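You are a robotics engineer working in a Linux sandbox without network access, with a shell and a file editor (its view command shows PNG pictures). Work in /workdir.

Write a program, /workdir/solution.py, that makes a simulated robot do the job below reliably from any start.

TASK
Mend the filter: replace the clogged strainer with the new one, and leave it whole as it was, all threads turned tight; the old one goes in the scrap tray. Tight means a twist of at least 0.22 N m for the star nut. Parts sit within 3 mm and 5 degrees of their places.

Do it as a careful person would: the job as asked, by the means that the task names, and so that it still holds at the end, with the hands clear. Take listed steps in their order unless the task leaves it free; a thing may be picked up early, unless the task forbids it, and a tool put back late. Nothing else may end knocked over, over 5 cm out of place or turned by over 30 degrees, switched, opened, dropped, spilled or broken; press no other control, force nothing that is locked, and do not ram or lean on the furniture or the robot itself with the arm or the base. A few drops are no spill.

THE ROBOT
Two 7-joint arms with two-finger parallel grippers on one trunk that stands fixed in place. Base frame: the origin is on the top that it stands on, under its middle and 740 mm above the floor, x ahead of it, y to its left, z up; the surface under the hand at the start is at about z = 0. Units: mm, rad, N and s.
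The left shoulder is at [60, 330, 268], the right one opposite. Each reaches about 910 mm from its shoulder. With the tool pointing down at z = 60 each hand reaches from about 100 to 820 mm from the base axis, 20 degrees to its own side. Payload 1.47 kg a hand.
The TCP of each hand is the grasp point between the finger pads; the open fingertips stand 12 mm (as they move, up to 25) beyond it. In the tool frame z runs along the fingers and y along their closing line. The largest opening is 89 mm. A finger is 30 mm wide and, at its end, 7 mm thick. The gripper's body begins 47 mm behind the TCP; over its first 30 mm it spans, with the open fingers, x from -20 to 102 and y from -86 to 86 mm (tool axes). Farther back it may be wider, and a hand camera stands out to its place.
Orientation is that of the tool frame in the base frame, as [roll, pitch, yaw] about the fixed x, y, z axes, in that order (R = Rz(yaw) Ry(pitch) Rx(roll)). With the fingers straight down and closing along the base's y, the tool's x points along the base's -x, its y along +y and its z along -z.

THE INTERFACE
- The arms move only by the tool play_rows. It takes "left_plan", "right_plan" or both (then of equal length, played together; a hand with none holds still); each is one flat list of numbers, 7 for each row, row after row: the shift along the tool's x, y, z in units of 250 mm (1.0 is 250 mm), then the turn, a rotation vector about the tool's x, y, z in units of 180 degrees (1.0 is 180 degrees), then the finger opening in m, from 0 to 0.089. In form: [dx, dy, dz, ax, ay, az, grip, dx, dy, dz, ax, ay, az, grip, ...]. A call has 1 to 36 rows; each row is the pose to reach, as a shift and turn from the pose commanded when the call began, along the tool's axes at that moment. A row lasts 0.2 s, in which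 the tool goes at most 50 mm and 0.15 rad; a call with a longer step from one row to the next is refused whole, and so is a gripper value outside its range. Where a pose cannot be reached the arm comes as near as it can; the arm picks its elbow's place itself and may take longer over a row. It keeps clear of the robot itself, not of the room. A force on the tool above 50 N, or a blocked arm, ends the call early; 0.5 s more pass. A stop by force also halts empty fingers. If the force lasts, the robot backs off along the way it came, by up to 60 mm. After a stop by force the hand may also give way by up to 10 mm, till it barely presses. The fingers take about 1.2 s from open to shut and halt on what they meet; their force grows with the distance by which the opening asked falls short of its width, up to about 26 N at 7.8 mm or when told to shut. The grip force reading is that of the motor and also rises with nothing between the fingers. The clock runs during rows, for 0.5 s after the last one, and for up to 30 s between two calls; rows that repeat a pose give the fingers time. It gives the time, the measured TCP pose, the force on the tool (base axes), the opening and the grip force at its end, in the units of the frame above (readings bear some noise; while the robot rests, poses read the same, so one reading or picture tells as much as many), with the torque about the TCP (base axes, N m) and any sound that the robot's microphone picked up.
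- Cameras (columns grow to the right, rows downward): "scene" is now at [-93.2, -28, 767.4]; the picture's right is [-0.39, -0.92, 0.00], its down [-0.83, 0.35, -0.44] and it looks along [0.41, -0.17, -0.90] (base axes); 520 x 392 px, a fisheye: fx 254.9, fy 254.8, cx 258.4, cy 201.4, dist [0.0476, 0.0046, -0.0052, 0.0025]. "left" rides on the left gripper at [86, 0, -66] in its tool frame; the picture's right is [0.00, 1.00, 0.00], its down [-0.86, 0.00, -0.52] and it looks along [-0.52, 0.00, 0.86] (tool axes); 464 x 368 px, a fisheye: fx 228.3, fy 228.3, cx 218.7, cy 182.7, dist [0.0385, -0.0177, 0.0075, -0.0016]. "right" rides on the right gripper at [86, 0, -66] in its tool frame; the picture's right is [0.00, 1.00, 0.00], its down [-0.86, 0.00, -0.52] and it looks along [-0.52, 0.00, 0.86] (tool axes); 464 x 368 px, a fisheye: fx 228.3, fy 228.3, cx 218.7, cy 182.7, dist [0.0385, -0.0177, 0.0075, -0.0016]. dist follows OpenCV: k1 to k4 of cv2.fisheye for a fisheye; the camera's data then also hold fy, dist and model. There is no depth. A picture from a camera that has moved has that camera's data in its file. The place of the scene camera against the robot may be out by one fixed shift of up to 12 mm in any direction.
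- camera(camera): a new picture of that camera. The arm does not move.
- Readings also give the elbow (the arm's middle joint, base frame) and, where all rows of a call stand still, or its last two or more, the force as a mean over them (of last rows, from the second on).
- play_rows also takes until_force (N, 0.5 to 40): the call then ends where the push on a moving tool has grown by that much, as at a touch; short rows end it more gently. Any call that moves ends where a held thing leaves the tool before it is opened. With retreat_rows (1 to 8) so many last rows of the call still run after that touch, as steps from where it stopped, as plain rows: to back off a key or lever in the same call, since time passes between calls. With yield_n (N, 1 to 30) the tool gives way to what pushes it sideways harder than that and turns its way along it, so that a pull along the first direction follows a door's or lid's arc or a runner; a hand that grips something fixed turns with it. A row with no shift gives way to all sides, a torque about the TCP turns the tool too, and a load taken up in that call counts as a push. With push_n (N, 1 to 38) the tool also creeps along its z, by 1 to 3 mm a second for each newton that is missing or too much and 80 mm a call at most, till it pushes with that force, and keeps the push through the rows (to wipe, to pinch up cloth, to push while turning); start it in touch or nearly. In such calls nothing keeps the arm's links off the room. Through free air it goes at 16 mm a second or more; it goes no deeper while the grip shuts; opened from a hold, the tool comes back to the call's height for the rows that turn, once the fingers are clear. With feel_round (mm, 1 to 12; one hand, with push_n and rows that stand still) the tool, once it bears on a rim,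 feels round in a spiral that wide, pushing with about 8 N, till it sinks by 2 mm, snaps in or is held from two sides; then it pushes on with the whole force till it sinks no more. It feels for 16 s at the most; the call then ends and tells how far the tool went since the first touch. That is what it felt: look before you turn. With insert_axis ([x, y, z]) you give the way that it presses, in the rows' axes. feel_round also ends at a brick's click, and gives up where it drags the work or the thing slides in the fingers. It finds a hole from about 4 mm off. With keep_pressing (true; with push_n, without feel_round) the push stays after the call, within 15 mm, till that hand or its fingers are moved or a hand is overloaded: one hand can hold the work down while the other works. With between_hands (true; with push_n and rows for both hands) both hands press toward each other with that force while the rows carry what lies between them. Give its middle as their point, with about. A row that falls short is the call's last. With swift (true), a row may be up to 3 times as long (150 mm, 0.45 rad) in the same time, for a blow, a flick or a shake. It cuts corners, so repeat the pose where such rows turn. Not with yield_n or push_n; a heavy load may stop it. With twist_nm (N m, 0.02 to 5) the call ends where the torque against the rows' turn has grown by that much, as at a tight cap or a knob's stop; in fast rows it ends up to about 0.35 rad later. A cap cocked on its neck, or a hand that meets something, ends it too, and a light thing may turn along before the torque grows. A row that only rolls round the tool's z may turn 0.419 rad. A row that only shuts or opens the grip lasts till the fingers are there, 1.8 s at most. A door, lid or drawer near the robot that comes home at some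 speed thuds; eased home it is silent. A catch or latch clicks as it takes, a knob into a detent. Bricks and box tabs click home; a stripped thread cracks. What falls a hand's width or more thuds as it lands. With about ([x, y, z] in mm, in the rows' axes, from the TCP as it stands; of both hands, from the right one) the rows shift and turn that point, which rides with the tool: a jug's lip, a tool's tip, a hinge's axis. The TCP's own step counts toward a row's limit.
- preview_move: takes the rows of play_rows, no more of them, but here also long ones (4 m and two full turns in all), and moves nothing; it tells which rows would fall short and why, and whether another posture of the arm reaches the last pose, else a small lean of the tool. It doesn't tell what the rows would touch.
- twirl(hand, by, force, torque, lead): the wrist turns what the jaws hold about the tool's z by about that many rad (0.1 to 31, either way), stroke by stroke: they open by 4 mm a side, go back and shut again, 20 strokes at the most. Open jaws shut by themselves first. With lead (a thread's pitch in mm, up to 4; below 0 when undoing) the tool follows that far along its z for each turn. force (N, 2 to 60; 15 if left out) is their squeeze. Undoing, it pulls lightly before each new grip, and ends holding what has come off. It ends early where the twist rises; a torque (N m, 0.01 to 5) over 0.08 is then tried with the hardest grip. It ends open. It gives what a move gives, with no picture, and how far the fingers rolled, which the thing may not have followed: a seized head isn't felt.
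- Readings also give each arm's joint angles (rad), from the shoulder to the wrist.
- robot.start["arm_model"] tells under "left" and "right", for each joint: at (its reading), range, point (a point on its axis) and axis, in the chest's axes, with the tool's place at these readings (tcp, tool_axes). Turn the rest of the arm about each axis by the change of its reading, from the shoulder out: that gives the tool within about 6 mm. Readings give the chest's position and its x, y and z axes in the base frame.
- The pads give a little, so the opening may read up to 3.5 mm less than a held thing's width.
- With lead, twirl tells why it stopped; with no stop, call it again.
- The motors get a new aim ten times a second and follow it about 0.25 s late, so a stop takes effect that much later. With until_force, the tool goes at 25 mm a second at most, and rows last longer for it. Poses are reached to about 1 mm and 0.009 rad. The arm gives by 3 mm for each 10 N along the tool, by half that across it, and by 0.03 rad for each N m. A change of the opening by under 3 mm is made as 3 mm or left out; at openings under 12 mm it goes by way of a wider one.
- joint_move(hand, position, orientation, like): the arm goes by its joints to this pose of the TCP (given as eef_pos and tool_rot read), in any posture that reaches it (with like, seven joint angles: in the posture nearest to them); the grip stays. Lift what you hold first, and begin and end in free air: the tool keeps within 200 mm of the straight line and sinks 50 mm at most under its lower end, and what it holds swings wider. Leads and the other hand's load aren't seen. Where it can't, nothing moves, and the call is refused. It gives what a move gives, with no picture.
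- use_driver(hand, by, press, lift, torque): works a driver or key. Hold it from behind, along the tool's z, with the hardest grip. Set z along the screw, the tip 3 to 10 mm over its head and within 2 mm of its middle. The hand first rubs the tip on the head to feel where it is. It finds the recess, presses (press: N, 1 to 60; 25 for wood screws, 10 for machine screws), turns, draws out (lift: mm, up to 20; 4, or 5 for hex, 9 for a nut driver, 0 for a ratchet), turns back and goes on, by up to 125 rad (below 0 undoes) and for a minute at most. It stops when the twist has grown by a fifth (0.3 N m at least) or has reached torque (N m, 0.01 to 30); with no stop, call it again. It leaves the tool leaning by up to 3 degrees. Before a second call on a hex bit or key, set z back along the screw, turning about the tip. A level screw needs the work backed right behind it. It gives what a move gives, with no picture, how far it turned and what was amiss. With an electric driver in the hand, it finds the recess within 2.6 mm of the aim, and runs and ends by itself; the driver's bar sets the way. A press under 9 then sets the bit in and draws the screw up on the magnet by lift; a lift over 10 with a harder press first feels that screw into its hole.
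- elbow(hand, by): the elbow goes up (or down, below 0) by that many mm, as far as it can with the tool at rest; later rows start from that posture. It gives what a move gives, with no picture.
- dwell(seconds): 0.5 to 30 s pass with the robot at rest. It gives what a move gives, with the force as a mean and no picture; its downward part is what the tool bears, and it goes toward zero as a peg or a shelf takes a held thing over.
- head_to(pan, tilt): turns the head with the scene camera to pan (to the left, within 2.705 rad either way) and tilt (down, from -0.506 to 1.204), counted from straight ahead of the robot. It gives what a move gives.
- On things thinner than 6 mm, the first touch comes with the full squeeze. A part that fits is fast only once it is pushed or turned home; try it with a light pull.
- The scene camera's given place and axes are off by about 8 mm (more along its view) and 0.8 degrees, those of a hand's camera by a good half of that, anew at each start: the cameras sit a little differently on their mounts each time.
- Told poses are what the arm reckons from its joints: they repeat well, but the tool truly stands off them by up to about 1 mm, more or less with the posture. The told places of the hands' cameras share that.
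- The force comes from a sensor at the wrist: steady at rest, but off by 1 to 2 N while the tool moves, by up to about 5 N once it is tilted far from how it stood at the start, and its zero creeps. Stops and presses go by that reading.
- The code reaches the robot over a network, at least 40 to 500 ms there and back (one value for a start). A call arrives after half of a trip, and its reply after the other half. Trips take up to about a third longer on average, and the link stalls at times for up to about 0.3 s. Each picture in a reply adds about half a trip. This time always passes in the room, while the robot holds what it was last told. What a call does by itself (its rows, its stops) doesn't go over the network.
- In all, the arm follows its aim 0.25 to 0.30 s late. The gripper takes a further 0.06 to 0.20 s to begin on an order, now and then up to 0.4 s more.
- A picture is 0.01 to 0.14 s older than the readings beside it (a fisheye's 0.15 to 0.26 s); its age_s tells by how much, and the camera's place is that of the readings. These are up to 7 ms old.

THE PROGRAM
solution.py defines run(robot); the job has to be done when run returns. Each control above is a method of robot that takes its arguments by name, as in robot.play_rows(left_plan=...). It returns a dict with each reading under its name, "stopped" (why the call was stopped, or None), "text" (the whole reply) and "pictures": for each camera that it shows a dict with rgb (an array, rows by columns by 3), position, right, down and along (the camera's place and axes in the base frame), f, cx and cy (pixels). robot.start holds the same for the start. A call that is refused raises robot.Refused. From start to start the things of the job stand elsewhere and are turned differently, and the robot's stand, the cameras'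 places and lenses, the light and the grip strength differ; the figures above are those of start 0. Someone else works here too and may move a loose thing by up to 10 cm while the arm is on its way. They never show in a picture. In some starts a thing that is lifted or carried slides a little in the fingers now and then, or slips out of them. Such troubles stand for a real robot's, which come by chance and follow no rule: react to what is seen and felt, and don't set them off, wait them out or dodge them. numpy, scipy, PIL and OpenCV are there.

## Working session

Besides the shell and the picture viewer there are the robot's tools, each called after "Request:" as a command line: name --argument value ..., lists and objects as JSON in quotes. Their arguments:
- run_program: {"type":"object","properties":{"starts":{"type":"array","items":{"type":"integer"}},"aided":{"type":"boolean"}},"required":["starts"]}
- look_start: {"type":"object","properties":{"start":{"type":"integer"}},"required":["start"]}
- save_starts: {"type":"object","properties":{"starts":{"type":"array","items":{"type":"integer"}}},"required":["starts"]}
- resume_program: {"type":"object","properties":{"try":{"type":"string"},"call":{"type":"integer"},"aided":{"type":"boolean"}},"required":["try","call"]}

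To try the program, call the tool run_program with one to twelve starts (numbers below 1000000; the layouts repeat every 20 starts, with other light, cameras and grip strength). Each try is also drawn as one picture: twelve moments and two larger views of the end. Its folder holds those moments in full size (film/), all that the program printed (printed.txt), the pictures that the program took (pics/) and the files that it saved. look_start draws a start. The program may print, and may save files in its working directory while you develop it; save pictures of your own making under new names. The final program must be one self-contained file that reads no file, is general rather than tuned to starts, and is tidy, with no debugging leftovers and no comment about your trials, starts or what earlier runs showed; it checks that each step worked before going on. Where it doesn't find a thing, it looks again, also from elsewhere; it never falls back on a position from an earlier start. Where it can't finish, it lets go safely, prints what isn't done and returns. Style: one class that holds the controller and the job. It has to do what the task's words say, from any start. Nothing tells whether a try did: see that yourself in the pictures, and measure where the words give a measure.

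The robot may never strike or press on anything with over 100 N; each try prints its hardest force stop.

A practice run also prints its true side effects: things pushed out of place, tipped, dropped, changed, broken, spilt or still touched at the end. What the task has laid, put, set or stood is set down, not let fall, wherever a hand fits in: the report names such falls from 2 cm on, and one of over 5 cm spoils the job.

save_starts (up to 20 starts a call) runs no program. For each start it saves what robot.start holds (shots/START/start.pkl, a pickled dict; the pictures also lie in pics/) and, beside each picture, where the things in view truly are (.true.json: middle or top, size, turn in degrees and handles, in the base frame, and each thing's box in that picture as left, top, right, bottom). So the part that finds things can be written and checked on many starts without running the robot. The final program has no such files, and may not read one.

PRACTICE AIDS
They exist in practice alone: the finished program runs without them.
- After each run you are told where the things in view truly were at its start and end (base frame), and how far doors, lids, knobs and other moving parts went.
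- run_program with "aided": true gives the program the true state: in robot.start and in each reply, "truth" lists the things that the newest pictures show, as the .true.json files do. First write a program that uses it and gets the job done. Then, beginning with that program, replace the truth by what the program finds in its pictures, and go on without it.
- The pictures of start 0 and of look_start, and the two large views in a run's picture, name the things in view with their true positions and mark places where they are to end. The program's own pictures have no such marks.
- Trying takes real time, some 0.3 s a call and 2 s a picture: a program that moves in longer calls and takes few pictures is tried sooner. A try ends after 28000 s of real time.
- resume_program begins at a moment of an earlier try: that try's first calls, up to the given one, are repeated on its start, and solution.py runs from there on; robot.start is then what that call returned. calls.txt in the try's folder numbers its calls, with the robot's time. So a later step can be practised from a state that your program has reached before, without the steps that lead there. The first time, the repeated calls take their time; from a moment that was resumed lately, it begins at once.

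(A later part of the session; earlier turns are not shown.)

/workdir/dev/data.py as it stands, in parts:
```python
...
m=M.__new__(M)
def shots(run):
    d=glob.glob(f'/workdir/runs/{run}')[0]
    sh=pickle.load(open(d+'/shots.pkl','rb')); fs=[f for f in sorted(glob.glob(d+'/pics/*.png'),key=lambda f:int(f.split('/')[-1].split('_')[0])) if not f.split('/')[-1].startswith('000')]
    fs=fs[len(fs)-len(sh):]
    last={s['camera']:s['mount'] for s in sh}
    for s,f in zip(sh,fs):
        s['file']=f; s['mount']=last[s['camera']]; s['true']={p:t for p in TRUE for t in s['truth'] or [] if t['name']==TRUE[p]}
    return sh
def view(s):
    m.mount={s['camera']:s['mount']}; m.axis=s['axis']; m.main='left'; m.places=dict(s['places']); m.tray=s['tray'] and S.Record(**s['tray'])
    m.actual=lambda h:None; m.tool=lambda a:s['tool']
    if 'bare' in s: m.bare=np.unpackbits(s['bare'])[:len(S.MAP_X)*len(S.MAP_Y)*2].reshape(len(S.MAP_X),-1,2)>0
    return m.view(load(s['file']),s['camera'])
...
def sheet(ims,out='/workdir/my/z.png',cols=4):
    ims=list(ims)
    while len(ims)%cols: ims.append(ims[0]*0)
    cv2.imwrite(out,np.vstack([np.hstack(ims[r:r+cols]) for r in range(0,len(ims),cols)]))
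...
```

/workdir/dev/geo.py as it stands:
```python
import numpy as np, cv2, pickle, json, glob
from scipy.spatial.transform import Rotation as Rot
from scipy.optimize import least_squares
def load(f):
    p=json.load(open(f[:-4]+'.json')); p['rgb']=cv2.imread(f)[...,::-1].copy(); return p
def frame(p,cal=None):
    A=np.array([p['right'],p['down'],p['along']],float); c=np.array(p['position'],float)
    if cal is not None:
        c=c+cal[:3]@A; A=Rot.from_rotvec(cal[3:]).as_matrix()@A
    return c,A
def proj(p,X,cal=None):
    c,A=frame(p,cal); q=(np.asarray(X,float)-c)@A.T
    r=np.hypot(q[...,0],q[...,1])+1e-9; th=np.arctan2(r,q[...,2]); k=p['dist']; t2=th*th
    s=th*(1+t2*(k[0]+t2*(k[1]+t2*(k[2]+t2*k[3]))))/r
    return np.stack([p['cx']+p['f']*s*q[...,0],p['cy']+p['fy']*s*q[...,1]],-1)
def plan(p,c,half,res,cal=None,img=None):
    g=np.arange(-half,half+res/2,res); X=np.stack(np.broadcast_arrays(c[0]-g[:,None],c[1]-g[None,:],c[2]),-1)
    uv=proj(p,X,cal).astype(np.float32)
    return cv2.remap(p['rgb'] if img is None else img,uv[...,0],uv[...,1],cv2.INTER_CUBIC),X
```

View /workdir/runs/029_start25/film.png

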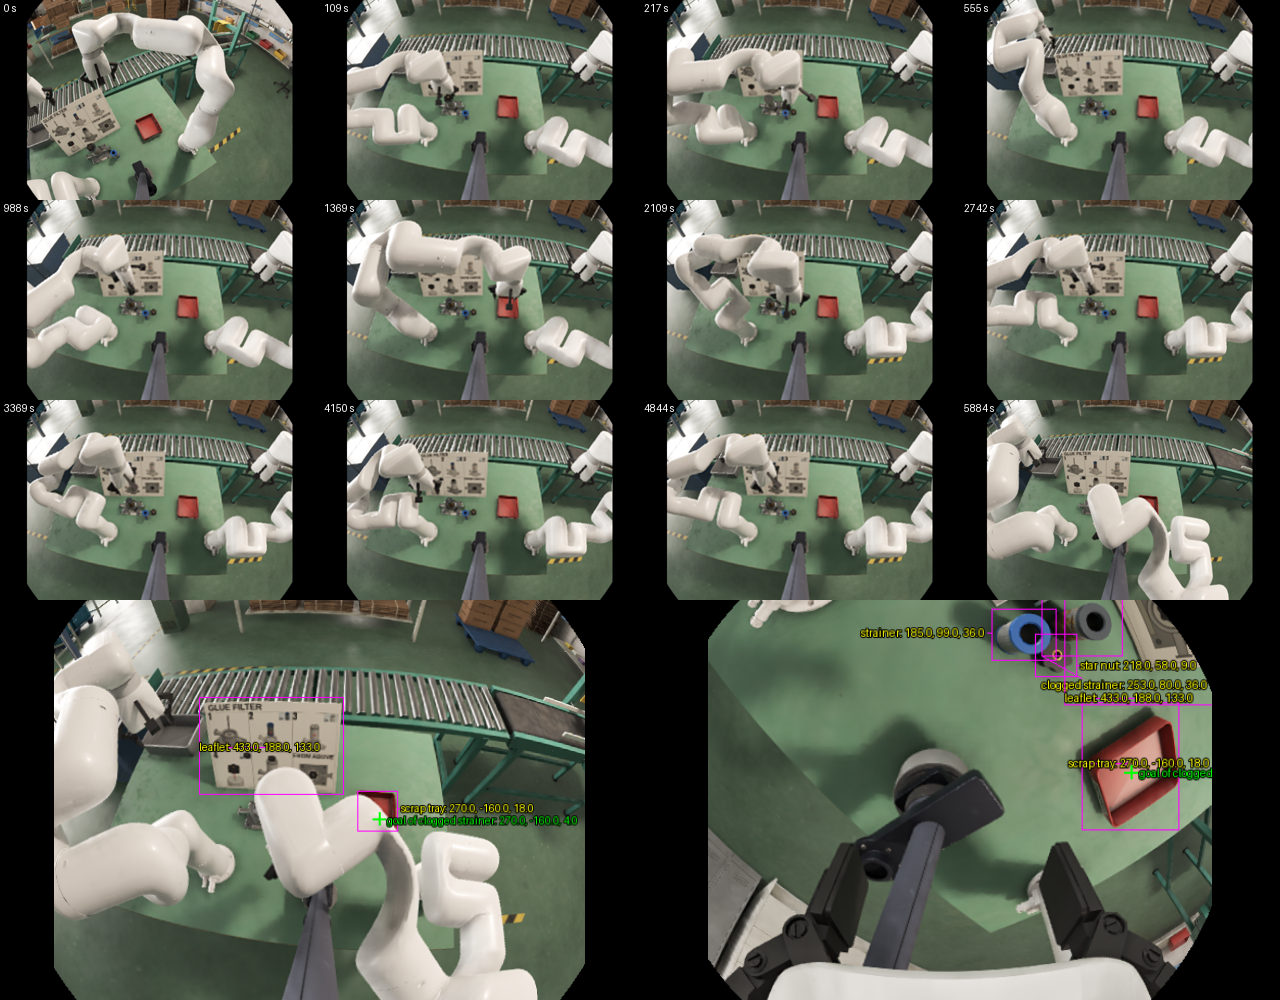

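```bash
cd /workdir && sed 's/  */ /g; s/\[ /[/g; s/ \]/]/g' runs/029_start25/log.txt | awk '/^#164 .*search dome/{f=1} f{print} /^#357/{exit}' | cut -c1-110; grep -n "force on the tool\|57 N" runs/029_start25/log.txt | cut -c1-200 | head; sed -n '350,357p' runs/029_start25/calls.txt | cut -c1-200
```

```text
#164 t=310 search dome
#168 t=319 spot dome l [174.4 60.1 234.9 0.] [([283.0, 236.0, 24.0], 88), ([239.0, 197.0, 93.0], 1)] true (210
#172 t=332 spot dome l [255.2 200.9 234.8 0.9] [([232.0, 225.0, 22.0], 85), ([262.0, 226.0, 24.0], 88)] true (
#176 t=346 spot dome l [203.7 189.3 235. 0.9] [([263.0, 200.0, 30.0], 84), ([264.0, 232.0, 27.0], 86)] true (2
#180 t=359 spot dome l [235.5 165.1 234.9 0.9] [([228.0, 225.0, 28.0], 92), ([265.0, 168.0, 27.0], 90)] true (
#184 t=373 spot dome l [289.9 164.1 235.2 2.2] [([253.0, 150.0, 27.0], 88), ([256.0, 166.0, 21.0], 84)] true (
#188 t=386 spot dome l [224.9 114.2 234.9 0.9] [([233.0, 234.0, 28.0], 87), ([264.0, 164.0, 25.0], 90)] true (
#192 t=400 spot dome l [279.2 113.2 235.1 2.2] [([255.0, 164.0, 22.0], 84), ([250.0, 147.0, 30.0], 92)] true (
#196 t=412 spot dome l [258.3 188.5 234.7 2.2] [([291.0, 223.0, 23.0], 91), ([291.0, 254.0, 23.0], 83)] true (
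#200 t=424 spot dome l [309.8 199.8 235.1 2.2] [([215.0, 244.0, 22.0], 88), ([224.0, 232.0, 28.0], 89)] true (
#204 t=438 spot dome l [186.6 208.2 234.7 0.9] [([297.0, 230.0, 45.0], 180), ([261.0, 228.0, 26.0], 88)] true 
#208 t=451 spot dome l [241.3 207.1 235.1 2.2] [([289.0, 237.0, 23.0], 85), ([243.0, 200.0, 88.0], 1)] true (2
#212 t=465 spot dome l [129.9 100.1 234.9 -0.] [([326.0, 319.0, 35.0], 92), ([333.0, 328.0, 24.0], 88)] true (
#216 t=478 spot dome l [311.7 276.1 245. 1.3] [([289.0, 239.0, 24.0], 84), ([261.0, 207.0, 26.0], 89)] true (2
#221 t=491 spot dome l [363.2 293.9 304. 2.6] [([576.0, 529.0, 31.0], 91), ([575.0, 535.0, 28.0], 89)] true (2
#226 t=505 spot dome l [580.5 484.5 236.9 1.7] [] true (210 86 -712 t90 y90)
#230 t=517 spot dome l [620.4 521.5 235.2 3.] [([487.0, 407.0, 28.0], 90), ([486.0, 407.0, 27.0], 90)] true (2
#235 t=531 spot dome l [482.1 362. 303.8 1.5] [([499.0, 535.0, 28.0], 90), ([499.0, 532.0, 26.0], 89)] true (2
#240 t=542 spot dome l [506. 491. 235. 1.7] [] true (210 86 -712 t90 y90)
#245 t=555 spot dome l [543.5 530.9 261.6 3.] [] true (210 86 -712 t90 y90)
#250 t=566 spot dome l [528.6 390.9 234.9 2.8] [] true (210 86 -712 t90 y90)
#256 t=582 spot dome l [220. 100. 235. -0.] [([270.0, 234.0, 36.0], 94), ([233.0, 225.0, 28.0], 89)] true (210
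#260 t=595 spot dome l [228.6 156.9 235.1 1.3] [([229.0, 228.0, 31.0], 91), ([229.0, 230.0, 30.0], 90)] true (
#264 t=610 spot dome l [279.1 177.1 235.2 2.6] [([222.0, 235.0, 23.0], 89), ([264.0, 164.0, 33.0], 94)] true (
#268 t=632 spot dome l [273.2 231.3 235.2 3.9] [([253.0, 236.0, 28.0], 89), ([245.0, 194.0, 92.0], 1)] true (2
#272 t=657 spot dome l [225.4 200.5 235. 0.9] [([265.0, 224.0, 27.0], 88), ([265.0, 224.0, 27.0], 88)] true (2
#276 t=671 spot dome l [279.9 199.7 235.2 2.2] [([291.0, 250.0, 36.0], 90), ([276.0, 160.0, 45.0], 0)] true (2
#280 t=686 spot dome l [219.4 240. 234.9 5.2] [([230.0, 238.0, 21.0], 85), ([262.0, 237.0, 24.0], 83)] true (2
#285 t=716 spot dome l [129.8 -99.9 234.9 -0.] [([326.0, 120.0, 28.0], 92), ([270.0, 255.0, 45.0], 0)] true (2
#289 t=728 spot dome l [298.5 85.1 234.8 0.9] [([227.0, 246.0, 21.0], 88), ([241.0, 146.0, 23.0], 83)] true (2
#294 t=742 spot dome l [352.8 83.6 265.9 2.2] [([269.0, 154.0, 32.0], 92), ([194.0, 242.0, 23.0], 84)] true (2
#299 t=756 spot dome l [220.1 -100. 235. -0.] [([262.0, 275.0, 26.0], 85), ([260.0, 269.0, 28.0], 93)] true (2
#303 t=768 spot dome l [239.1 236.4 234.7 1.] [([233.0, 221.0, 32.0], 93), ([212.0, 168.0, 45.0], 180)] true (
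#307 t=781 spot dome l [293.5 242.7 235.1 2.3] [([224.0, 224.0, 23.0], 87), ([220.0, 190.0, 25.0], 90)] true (
#311 t=794 spot dome l [350. 100. 234.9 -0.] [([285.0, 224.0, 26.0], 88), ([250.0, 223.0, 25.0], 87)] true (21
#315 t=806 spot dome l [219.8 279.9 234.8 0.1] [([225.0, 233.0, 26.0], 89), ([268.0, 199.0, 26.0], 91)] true (
#320 t=821 spot dome r [350.1 -100.3 234.9 0.] [([246.0, 138.0, 17.0], 82), ([242.0, 149.0, 22.0], 90)] true (
#325 t=835 spot dome l [349.9 279.9 235. 0.2] [([351.0, 242.0, 33.0], 92)] true (210 86 -712 t90 y90)
#329 t=845 spot dome l [326.8 204. 235. 1.] [([286.0, 226.0, 26.0], 91), ([243.0, 196.0, 97.0], 2)] true (210 
#334 t=858 spot dome l [381.1 208.6 304. 2.3] [([259.0, 222.0, 36.0], 99), ([222.0, 223.0, 30.0], 94)] true (2
#339 t=872 spot dome l [480. 100. 288.7 0.] [] true (210 86 -712 t90 y90)
#345 t=884 spot dome l [219.7 -279.9 235.2 0.] [] true (210 86 -712 t90 y90)
#350 t=900 spot dome r [479.6 -99.8 234.8 -0.] [] true (210 86 -712 t90 y90)
Trying again: the left hand was stopped: out of reach.
#354 t=914 RECOVER {'nut': '(219 59 9 t0 y-112)', 'dome': '(210 86 -712 t90 y90)', 'new': '(185 99 36 t0 y-51)
 #357 t=918.4 stopped: stopped in row 1 (left hand): the held thing left the tool; the commanded pose is now t
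Trying again: the left hand was stopped: stopped in row 1 (left hand): the held thing left the tool; the comma
#357 t=918 RECOVER {'nut': '(219 59 9 t0 y-112)', 'dome': '(210 86 -712 t90 y90)', 'new': '(185 99 36 t0 y-51)
484:   #1759 t=4741.1 stopped: stopped in row 2 (left hand): the force on the tool passed its limit at 57 N (the readings are from after the stop); the commanded pose is now the measured one | stops s
485:Trying again: the left hand was stopped: stopped in row 2 (left hand): the force on the tool passed its limit at 57 N (the readings are from after the stop); the commanded pose is now the measured
487:   #1760 t=4743.7 stopped:  | stops so far: 1, the hardest at 57 N
488:   #1761 t=4744.7 stopped:  | stops so far: 1, the hardest at 57 N
489:   #1762 t=4745.6 stopped:  | stops so far: 1, the hardest at 57 N
492:   #1764 t=4747.7 stopped:  | stops so far: 1, the hardest at 57 N
493:   #1765 t=4748.8 stopped:  | stops so far: 1, the hardest at 57 N
494:   #1766 t=4749.9 stopped:  | stops so far: 1, the hardest at 57 N
496:   #1769 t=4757.6 stopped:  | stops so far: 1, the hardest at 57 N
497:   #1770 t=4758.7 stopped:  | stops so far: 1, the hardest at 57 N
350 900.5 s camera
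351 909.9 s play_rows
352 910.0 s preview_move
353 912.6 s play_rows
354 913.7 s play_rows
355 916.4 s dwell
356 917.4 s play_rows
357 918.4 s play_rows
```

```bash
cd /workdir && for r in 27 28; do grep -v "  spot\|  bias\|  watch.*) true\|  held\|then {\|  search" runs/029_start$r/log.txt | sed 's/  */ /g; s/\[ /[/g; s/ \]/]/g; s/RECOVER.*/RECOVER/' | cut -c1-130 | tail -n +4 | head -75; echo ======; done
```

```text
#66 t=97 TRANSFER nut bench left
#76 t=119 FOUND new [254.3 354.6 36.] 0.0 0.79 1.0 true (254 355 36 t0 y79)
#77 t=119 choose left [240.37 199.59 157. 0. 0. -0.]
#90 t=147 hold nut [-0.52 0.22 8.39] [0.01 -0.09] mid [240.42 199.41 139.11] true (240 200 139 t0 y-90) gap 39.9 25.8 F [-0.32 0.2
#110 t=241 unscrewed (241 200 156 t0 y42)
#112 t=243 choose left [179.48 29.77 32.39 0. -0. 0.]
 #113 t=247.1 stopped: | heard: thud
#113 t=247 INJECTED DROP nut [215.34 129.35 178.66 2.34 -0. 0.]
Trying again: drop.
#113 t=247 RECOVER
#125 t=271 FOUND new [254.2 354.5 36.] 0.0 0.76 1.0 true (254 355 36 t0 y79)
#173 t=439 FOUND nut [202.2 233.4 18.4] 93.5 0.61 0.49 true (-75 127 9 t0 y-56)
#173 t=439 choose None None
Trying again: no hand can get at the star nut.
#173 t=439 RECOVER
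#184 t=469 FOUND new [254.4 354.9 36.] 0.0 0.76 1.0 true (254 355 36 t0 y79)
#212 t=554 FOUND nut [-74.7 125.1 8.9] 0.0 0.97 0.66 true (-75 127 9 t0 y-56)
#212 t=554 TRANSFER dome bench left
#213 t=554 choose left [240.37 199.59 122. 0. 0. -0.]
#226 t=587 hold dome [0.51 -0.05 -8.4] [-0.16 0.03] mid [240.14 199.14 85.3] true (240 200 85 t0 y-90) gap 56.1 25.5 F [-0.24 -0.4
#228 t=594 choose left [180.53 30.07 87.6 0. 0. 0.]
 #229 t=596.3 stopped: | heard: thud
#229 t=596 INJECTED DROP dome [195.49 72.4 232.17 0. 0. 0.]
Trying again: drop.
#229 t=596 RECOVER
#240 t=617 FOUND new [254.2 354.9 36.] 0.0 0.81 1.0 true (254 355 36 t0 y79)
#248 t=643 FOUND dome [262.7 -15.8 27.4] 89.9 0.74 0.9 true (263 -15 28 t90 y-17)
#259 t=678 FOUND nut [-2.3 33.5 25.5] 102.9 0.76 0.4 true (-75 127 9 t0 y-56)
#261 t=691 choose left [263.58 -12.94 39.42 4.41 0. 0.]
#275 t=720 hold dome [-47.95 -0.34 11.49] [-57.28 0.51] mid [262.41 -15.47 27.19] true (263 -15 28 t90 y-17) gap 55.2 26.1 F [-0.6
#276 t=725 HAND OVER
 #277 t=726.5 stopped: stopped in row 3 (left hand): the held thing left the tool; the commanded pose is now the measured one | 
Trying again: the dome slipped out of the fingers.
#277 t=726 RECOVER
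#289 t=754 FOUND new [254.6 354.6 35.9] 0.0 0.83 1.0 true (254 355 36 t0 y79)
#297 t=780 FOUND dome [265.5 45.3 26.8] 89.8 0.84 0.86 true (266 46 28 t90 y163)
#346 t=915 FOUND nut [266.5 185.2 27.3] 87.0 0.72 0.35 true (-75 127 9 t0 y-56)
#347 t=915 choose left [266.32 48.17 38.83 4.43 0. 0.]
#361 t=954 hold dome [-47.75 -0.53 10.87] [-57.28 0.51] mid [264.11 45.34 26.8] true (264 46 27 t90 y164) gap 54.0 25.6 F [-0.79 0
#362 t=957 HAND OVER
#378 t=990 handed dome [-0.27 -0.23 -5.45] [-0.02 0.25] mid [350.34 -84.46 304.66] true (351 -85 304 t2 y105) gap 54.0 26.2 F [0. 
#380 t=997 choose right [439.73 -129.58 90.55 0. 0. 0.]
 #381 t=1000.8 stopped: stopped in row 11 (right hand): the held thing left the tool; the commanded pose is now the measured one |
Trying again: the dome slipped out of the fingers.
#381 t=1001 RECOVER
#394 t=1024 FOUND new [254.4 354.5 36.] 0.0 0.8 1.0 true (254 355 36 t0 y79)
#403 t=1049 FOUND dome [418.1 -363.1 28.3] 90.1 0.82 0.96 true (419 -363 28 t90 y-176)
#453 t=1201 FOUND nut [207.9 235.5 26.4] 95.1 0.67 0.59 true (-75 127 9 t0 y-56)
#461 t=1215 choose right [418.27 -366.07 40.26 -4.64 0. 0.]
#474 t=1243 hold dome [-48.21 0.8 12.55] [-57.29 -0.26] mid [416.1 -362.64 27.46] true (417 -363 28 t90 y-176) gap 55.2 24.8 F [0.
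#475 t=1246 HAND OVER
#491 t=1284 handed dome [-0.02 1.26 -5.56] [0.01 -0.28] mid [348.98 84.71 305.36] true (350 85 305 t0 y171) gap 55.2 25.7 F [-1. -
#493 t=1290 choose left [279.97 28.52 90.44 0. -0. 0.]
#504 t=1308 TRANSFER old tray right
#507 t=1314 choose right [240.37 199.59 112. 0. 0. -0.]
#520 t=1337 hold old [0.35 -0.34 -0.35] [-0.16 -0.09] mid [240.26 199.06 75.65] true (240 200 76 t0 y-90) gap 38.1 26.2 F [0.23 0.
#522 t=1344 choose right [276.35 -148.72 81.65 0. 0. 0.]
 #523 t=1346.2 stopped: | heard: thud
#523 t=1346 INJECTED DROP old [249.19 112.36 225.69 0. 0. 0.]
Trying again: drop.
#523 t=1346 RECOVER
#535 t=1369 FOUND old [346. 112.8 36.] 0.0 0.74 0.78 true (346 113 36 t179 y-68)
#543 t=1390 FOUND new [254.5 354.8 36.] 0.0 0.77 1.0 true (254 355 36 t0 y79)
#551 t=1413 FOUND dome [278.6 29.3 45.] 0.0 0.77 0.97 true (278 30 45 t0 y81)
#603 t=1575 FOUND nut [-60.4 126.1 19.1] 70.5 0.87 0.74 true (-75 127 9 t0 y-56)
#605 t=1587 choose right [346.01 112.8 71.97 0. 0. -0.]
#618 t=1611 hold old [0.1 -0.32 -0.06] [-0.02 -0.15] mid [346.39 112.41 35.76] true (346 113 36 t180 y-69) gap 37.5 25.1 F [0.71 0
#620 t=1613 choose right [276.1 -148.77 81.94 0. 0. 0.]
#632 t=1632 TRANSFER new filter left
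#634 t=1636 choose left [254.49 354.84 71.96 0.53 0. -0.]
#647 t=1656 hold new [-0.36 0.51 -0.09] [0.17 0.05] mid [254.75 356.01 35.69] true (254 356 36 t0 y78) gap 37.2 25.2 F [-0.87 -0.1
#649 t=1659 choose left [240.02 199.11 220.91 0. -0. 0.]
 #651 t=1663.0 stopped: | heard: thud, thud
#651 t=1663 INJECTED DROP new [249.25 276.72 223.91 0.26 -0. -0.]
Trying again: drop.
======
#66 t=76 TRANSFER nut bench left
#77 t=100 FOUND new [247.6 308.2 36.] 0.0 0.65 1.0 true (247 309 36 t0 y20)
#78 t=100 choose left [291.34 49.55 157. 0. 0. -0.]
#91 t=124 hold nut [-0.7 -0.54 8.98] [0. 0.26] mid [291.5 49.3 139.02] true (290 50 139 t0 y-90) gap 40.0 26.9 F [-0.67 4.03 1.3] 
#111 t=214 unscrewed (290 51 156 t0 y42)
#113 t=215 choose left [159.3 10.58 32.98 0. -0. 0.]
 #114 t=220.8 stopped: | heard: thud
#114 t=221 INJECTED DROP nut [186.51 18.73 177.15 0.83 -0. 0.]
Trying again: drop.
#114 t=221 RECOVER
#126 t=241 FOUND new [247.8 308.6 36.] 0.0 0.71 1.0 true (247 309 36 t0 y20)
#134 t=267 FOUND nut [147.4 135.1 19.3] 105.1 0.76 0.86 true (149 142 9 t180 y172)
#135 t=267 choose left [139.64 124.97 35.13 0.92 -0.27 0.]
#148 t=298 hold nut [-28.44 -0.96 19.02] [-56.84 -1.48] mid [150.01 137.69 10.36] true (151 141 9 t180 y173) gap 36.1 26.9 F [-0.5
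#149 t=301 HAND OVER
#165 t=337 handed nut [0.55 -0.45 16.48] [0.08 -1.5] mid [350.42 -105.61 319.92] true (351 -106 324 t82 y-5) gap 40.0 26.3 F [0.1 
#167 t=344 choose right [380.58 -109.78 40.48 0. -0. 0.]
#186 t=377 FOUND nut [354.3 -110.8 9.] 0.0 0.85 0.67 true (353 -110 9 t0 y58)
#186 t=377 TRANSFER dome bench left
#188 t=390 choose left [291.34 49.55 122. 0. 0. -0.]
#201 t=408 hold dome [0.87 -0.58 -8.3] [-0.11 0.03] mid [291.62 48.51 85.19] true (290 49 85 t0 y-90) gap 56.0 27.4 F [-0.36 -0.18
#203 t=414 choose left [160.89 -9.4 87.7 0. 0. 0.]
 #204 t=416.1 stopped: | heard: thud
#204 t=416 INJECTED DROP dome [258.92 34.73 235.29 0. 0. 0.]
Trying again: drop.
#204 t=416 RECOVER
#215 t=435 FOUND new [247.5 308.5 36.] 0.0 0.7 1.0 true (247 309 36 t0 y20)
#286 t=655 FOUND dome [284.9 57.3 103.7] 18.8 0.84 0.96 true (284 58 104 t19 y-86)
#295 t=698 FOUND nut [354.1 -110.9 9.] 0.0 0.9 0.67 true (353 -110 9 t0 y58)
#297 t=710 choose left [276.22 64.42 138.93 -0.69 0.27 -0.]
#310 t=731 hold dome [0.24 -0.36 -8.35] [3.03 0.64] mid [284.23 56.07 104.24] true (283 57 104 t19 y-85) gap 54.0 28.1 F [-0.06 -0
#312 t=738 choose left [159.8 10.86 87.65 0. -0.05 0.]
#323 t=752 TRANSFER old tray right
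#325 t=756 choose right [291.34 49.55 112. 0. 0. -0.]
#338 t=775 hold old [0.3 -0.21 1.16] [-0.01 0.22] mid [291.7 49.49 75.74] true (290 50 76 t0 y-84) gap 37.5 26.9 F [-0.09 0.07 0.4
#340 t=782 choose right [325.38 -296.75 83.16 -0.28 0. 0.]
 #341 t=783.5 stopped: | heard: thud, thud
#341 t=784 INJECTED DROP old [295.81 6.21 226.63 -0.03 0. 0.]
Trying again: drop.
#341 t=784 RECOVER
#360 t=816 FOUND old [138.2 -183.3 18.5] 90.2 0.67 1.04 true (138 -183 19 t90 y126)
#370 t=841 FOUND new [247.5 308.1 36.] 0.0 0.69 1.0 true (247 309 36 t0 y20)
#378 t=864 FOUND dome [158.9 9.7 45.] 0.1 0.72 0.99 true (157 11 45 t0 y-45)
#387 t=894 FOUND nut [354. -111. 9.] 0.0 0.91 0.62 true (353 -110 9 t0 y58)
#388 t=894 choose right [160.91 -166.88 30.58 0.63 0. 0.]
#401 t=922 hold old [63.73 -0.14 13.81] [57.29 0.38] mid [138.09 -182.74 17.48] true (138 -183 19 t90 y126) gap 36.7 27.6 F [-0.27
#403 t=924 choose right [351.9 -304.23 42.26 -0.28 -0.01 0.]
#414 t=938 TRANSFER new filter left
#416 t=942 choose left [247.5 308.15 72.04 0.28 0. -0.]
#429 t=959 hold new [0.01 -0.47 -0.5] [0.01 0.07] mid [247.73 308.96 35.7] true (247 309 36 t0 y20) gap 38.1 28.2 F [-0.27 -0.76 -
#431 t=961 choose left [291.34 50.06 220.5 0. -0. 0.]
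 #433 t=964.0 stopped: | heard: thud
#433 t=964 INJECTED DROP new [254.98 265.92 221.5 0.24 -0. -0.]
Trying again: drop.
#433 t=964 RECOVER
#444 t=982 FOUND new [300.6 312.9 18.1] 91.4 0.69 0.68 true (299 312 19 t90 y-47)
#452 t=1004 FOUND dome [159. 9.6 44.9] 0.1 0.73 0.99 true (157 11 45 t0 y-45)
#461 t=1029 FOUND nut [353.8 -111. 9.] 0.0 0.9 0.58 true (353 -110 9 t0 y58)
#463 t=1039 choose left [294.81 307.36 29.89 0.77 0. 0.]
#476 t=1058 hold new [-43.65 -0.76 11.45] [-57.29 -0.1] mid [300.83 312.24 18.17] true (300 312 19 t90 y-46) gap 36.7 27.8 F [-0.3
#477 t=1060 HAND OVER
#493 t=1099 handed new [-0.05 0.06 -1.88] [-0.05 0.16] mid [349.93 -88.29 310.49] true (350 -87 310 t1 y-108) gap 37.2 28.3 F [-0.
#495 t=1105 choose right [290.85 49.28 219.11 0. 0. 0.]
#507 t=1127 TRANSFER dome filter left
#510 t=1133 choose left [158.97 9.55 81.95 0. 0. 0.]
#523 t=1153 hold dome [0.46 -0.47 -8.99] [-0.21 0.15] mid [159.21 9.34 44.89] true (157 10 45 t0 y-45) gap 54.0 27.4 F [-0.48 -0.5
#525 t=1155 choose left [292.1 50.03 230.01 0. 0. 0.]
 #527 t=1158.3 stopped: | heard: thud
#527 t=1158 INJECTED DROP dome [192.32 19.94 231.56 0. 0. 0.]
Trying again: drop.
#527 t=1158 RECOVER
#538 t=1178 FOUND dome [168.7 -46.4 27.] 88.7 0.65 0.81 true (167 -45 28 t90 y19)
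#547 t=1208 FOUND nut [354.1 -111. 9.] 0.0 0.89 0.6 true (353 -110 9 t0 y58)
#548 t=1208 choose right [167.69 -43.57 38.95 -1.24 0. 0.]
#561 t=1236 hold dome [-47.71 -0.54 10.56] [-57.29 -0.8] mid [167.58 -45.8 27.98] true (167 -45 28 t90 y19) gap 56.0 27.8 F [-0.44
======
```

```bash
cd /workdir/dev && cat > t18.py <<'E'
from data import *
ims=[]
for run,ks in (('029_start25',(0,30,200)),('029_start27',(0,14,100))):
    sh=[s for s in shots(run) if s.get('spot')]
    for k in ks:
        s=sh[k]; view(s); im=np.dstack([m.bare[...,0]*255,m.bare[...,1]*255,m.bare.all(2)*255]).astype(np.uint8)
        im=cv2.resize(im[::-1,::-1],None,fx=2,fy=2,interpolation=cv2.INTER_NEAREST); ims.append(im)
sheet([ims[i] for i in (0,3,1,4,2,5)],cols=2)
E
python3 t18.py
```

```text
(no output)
```

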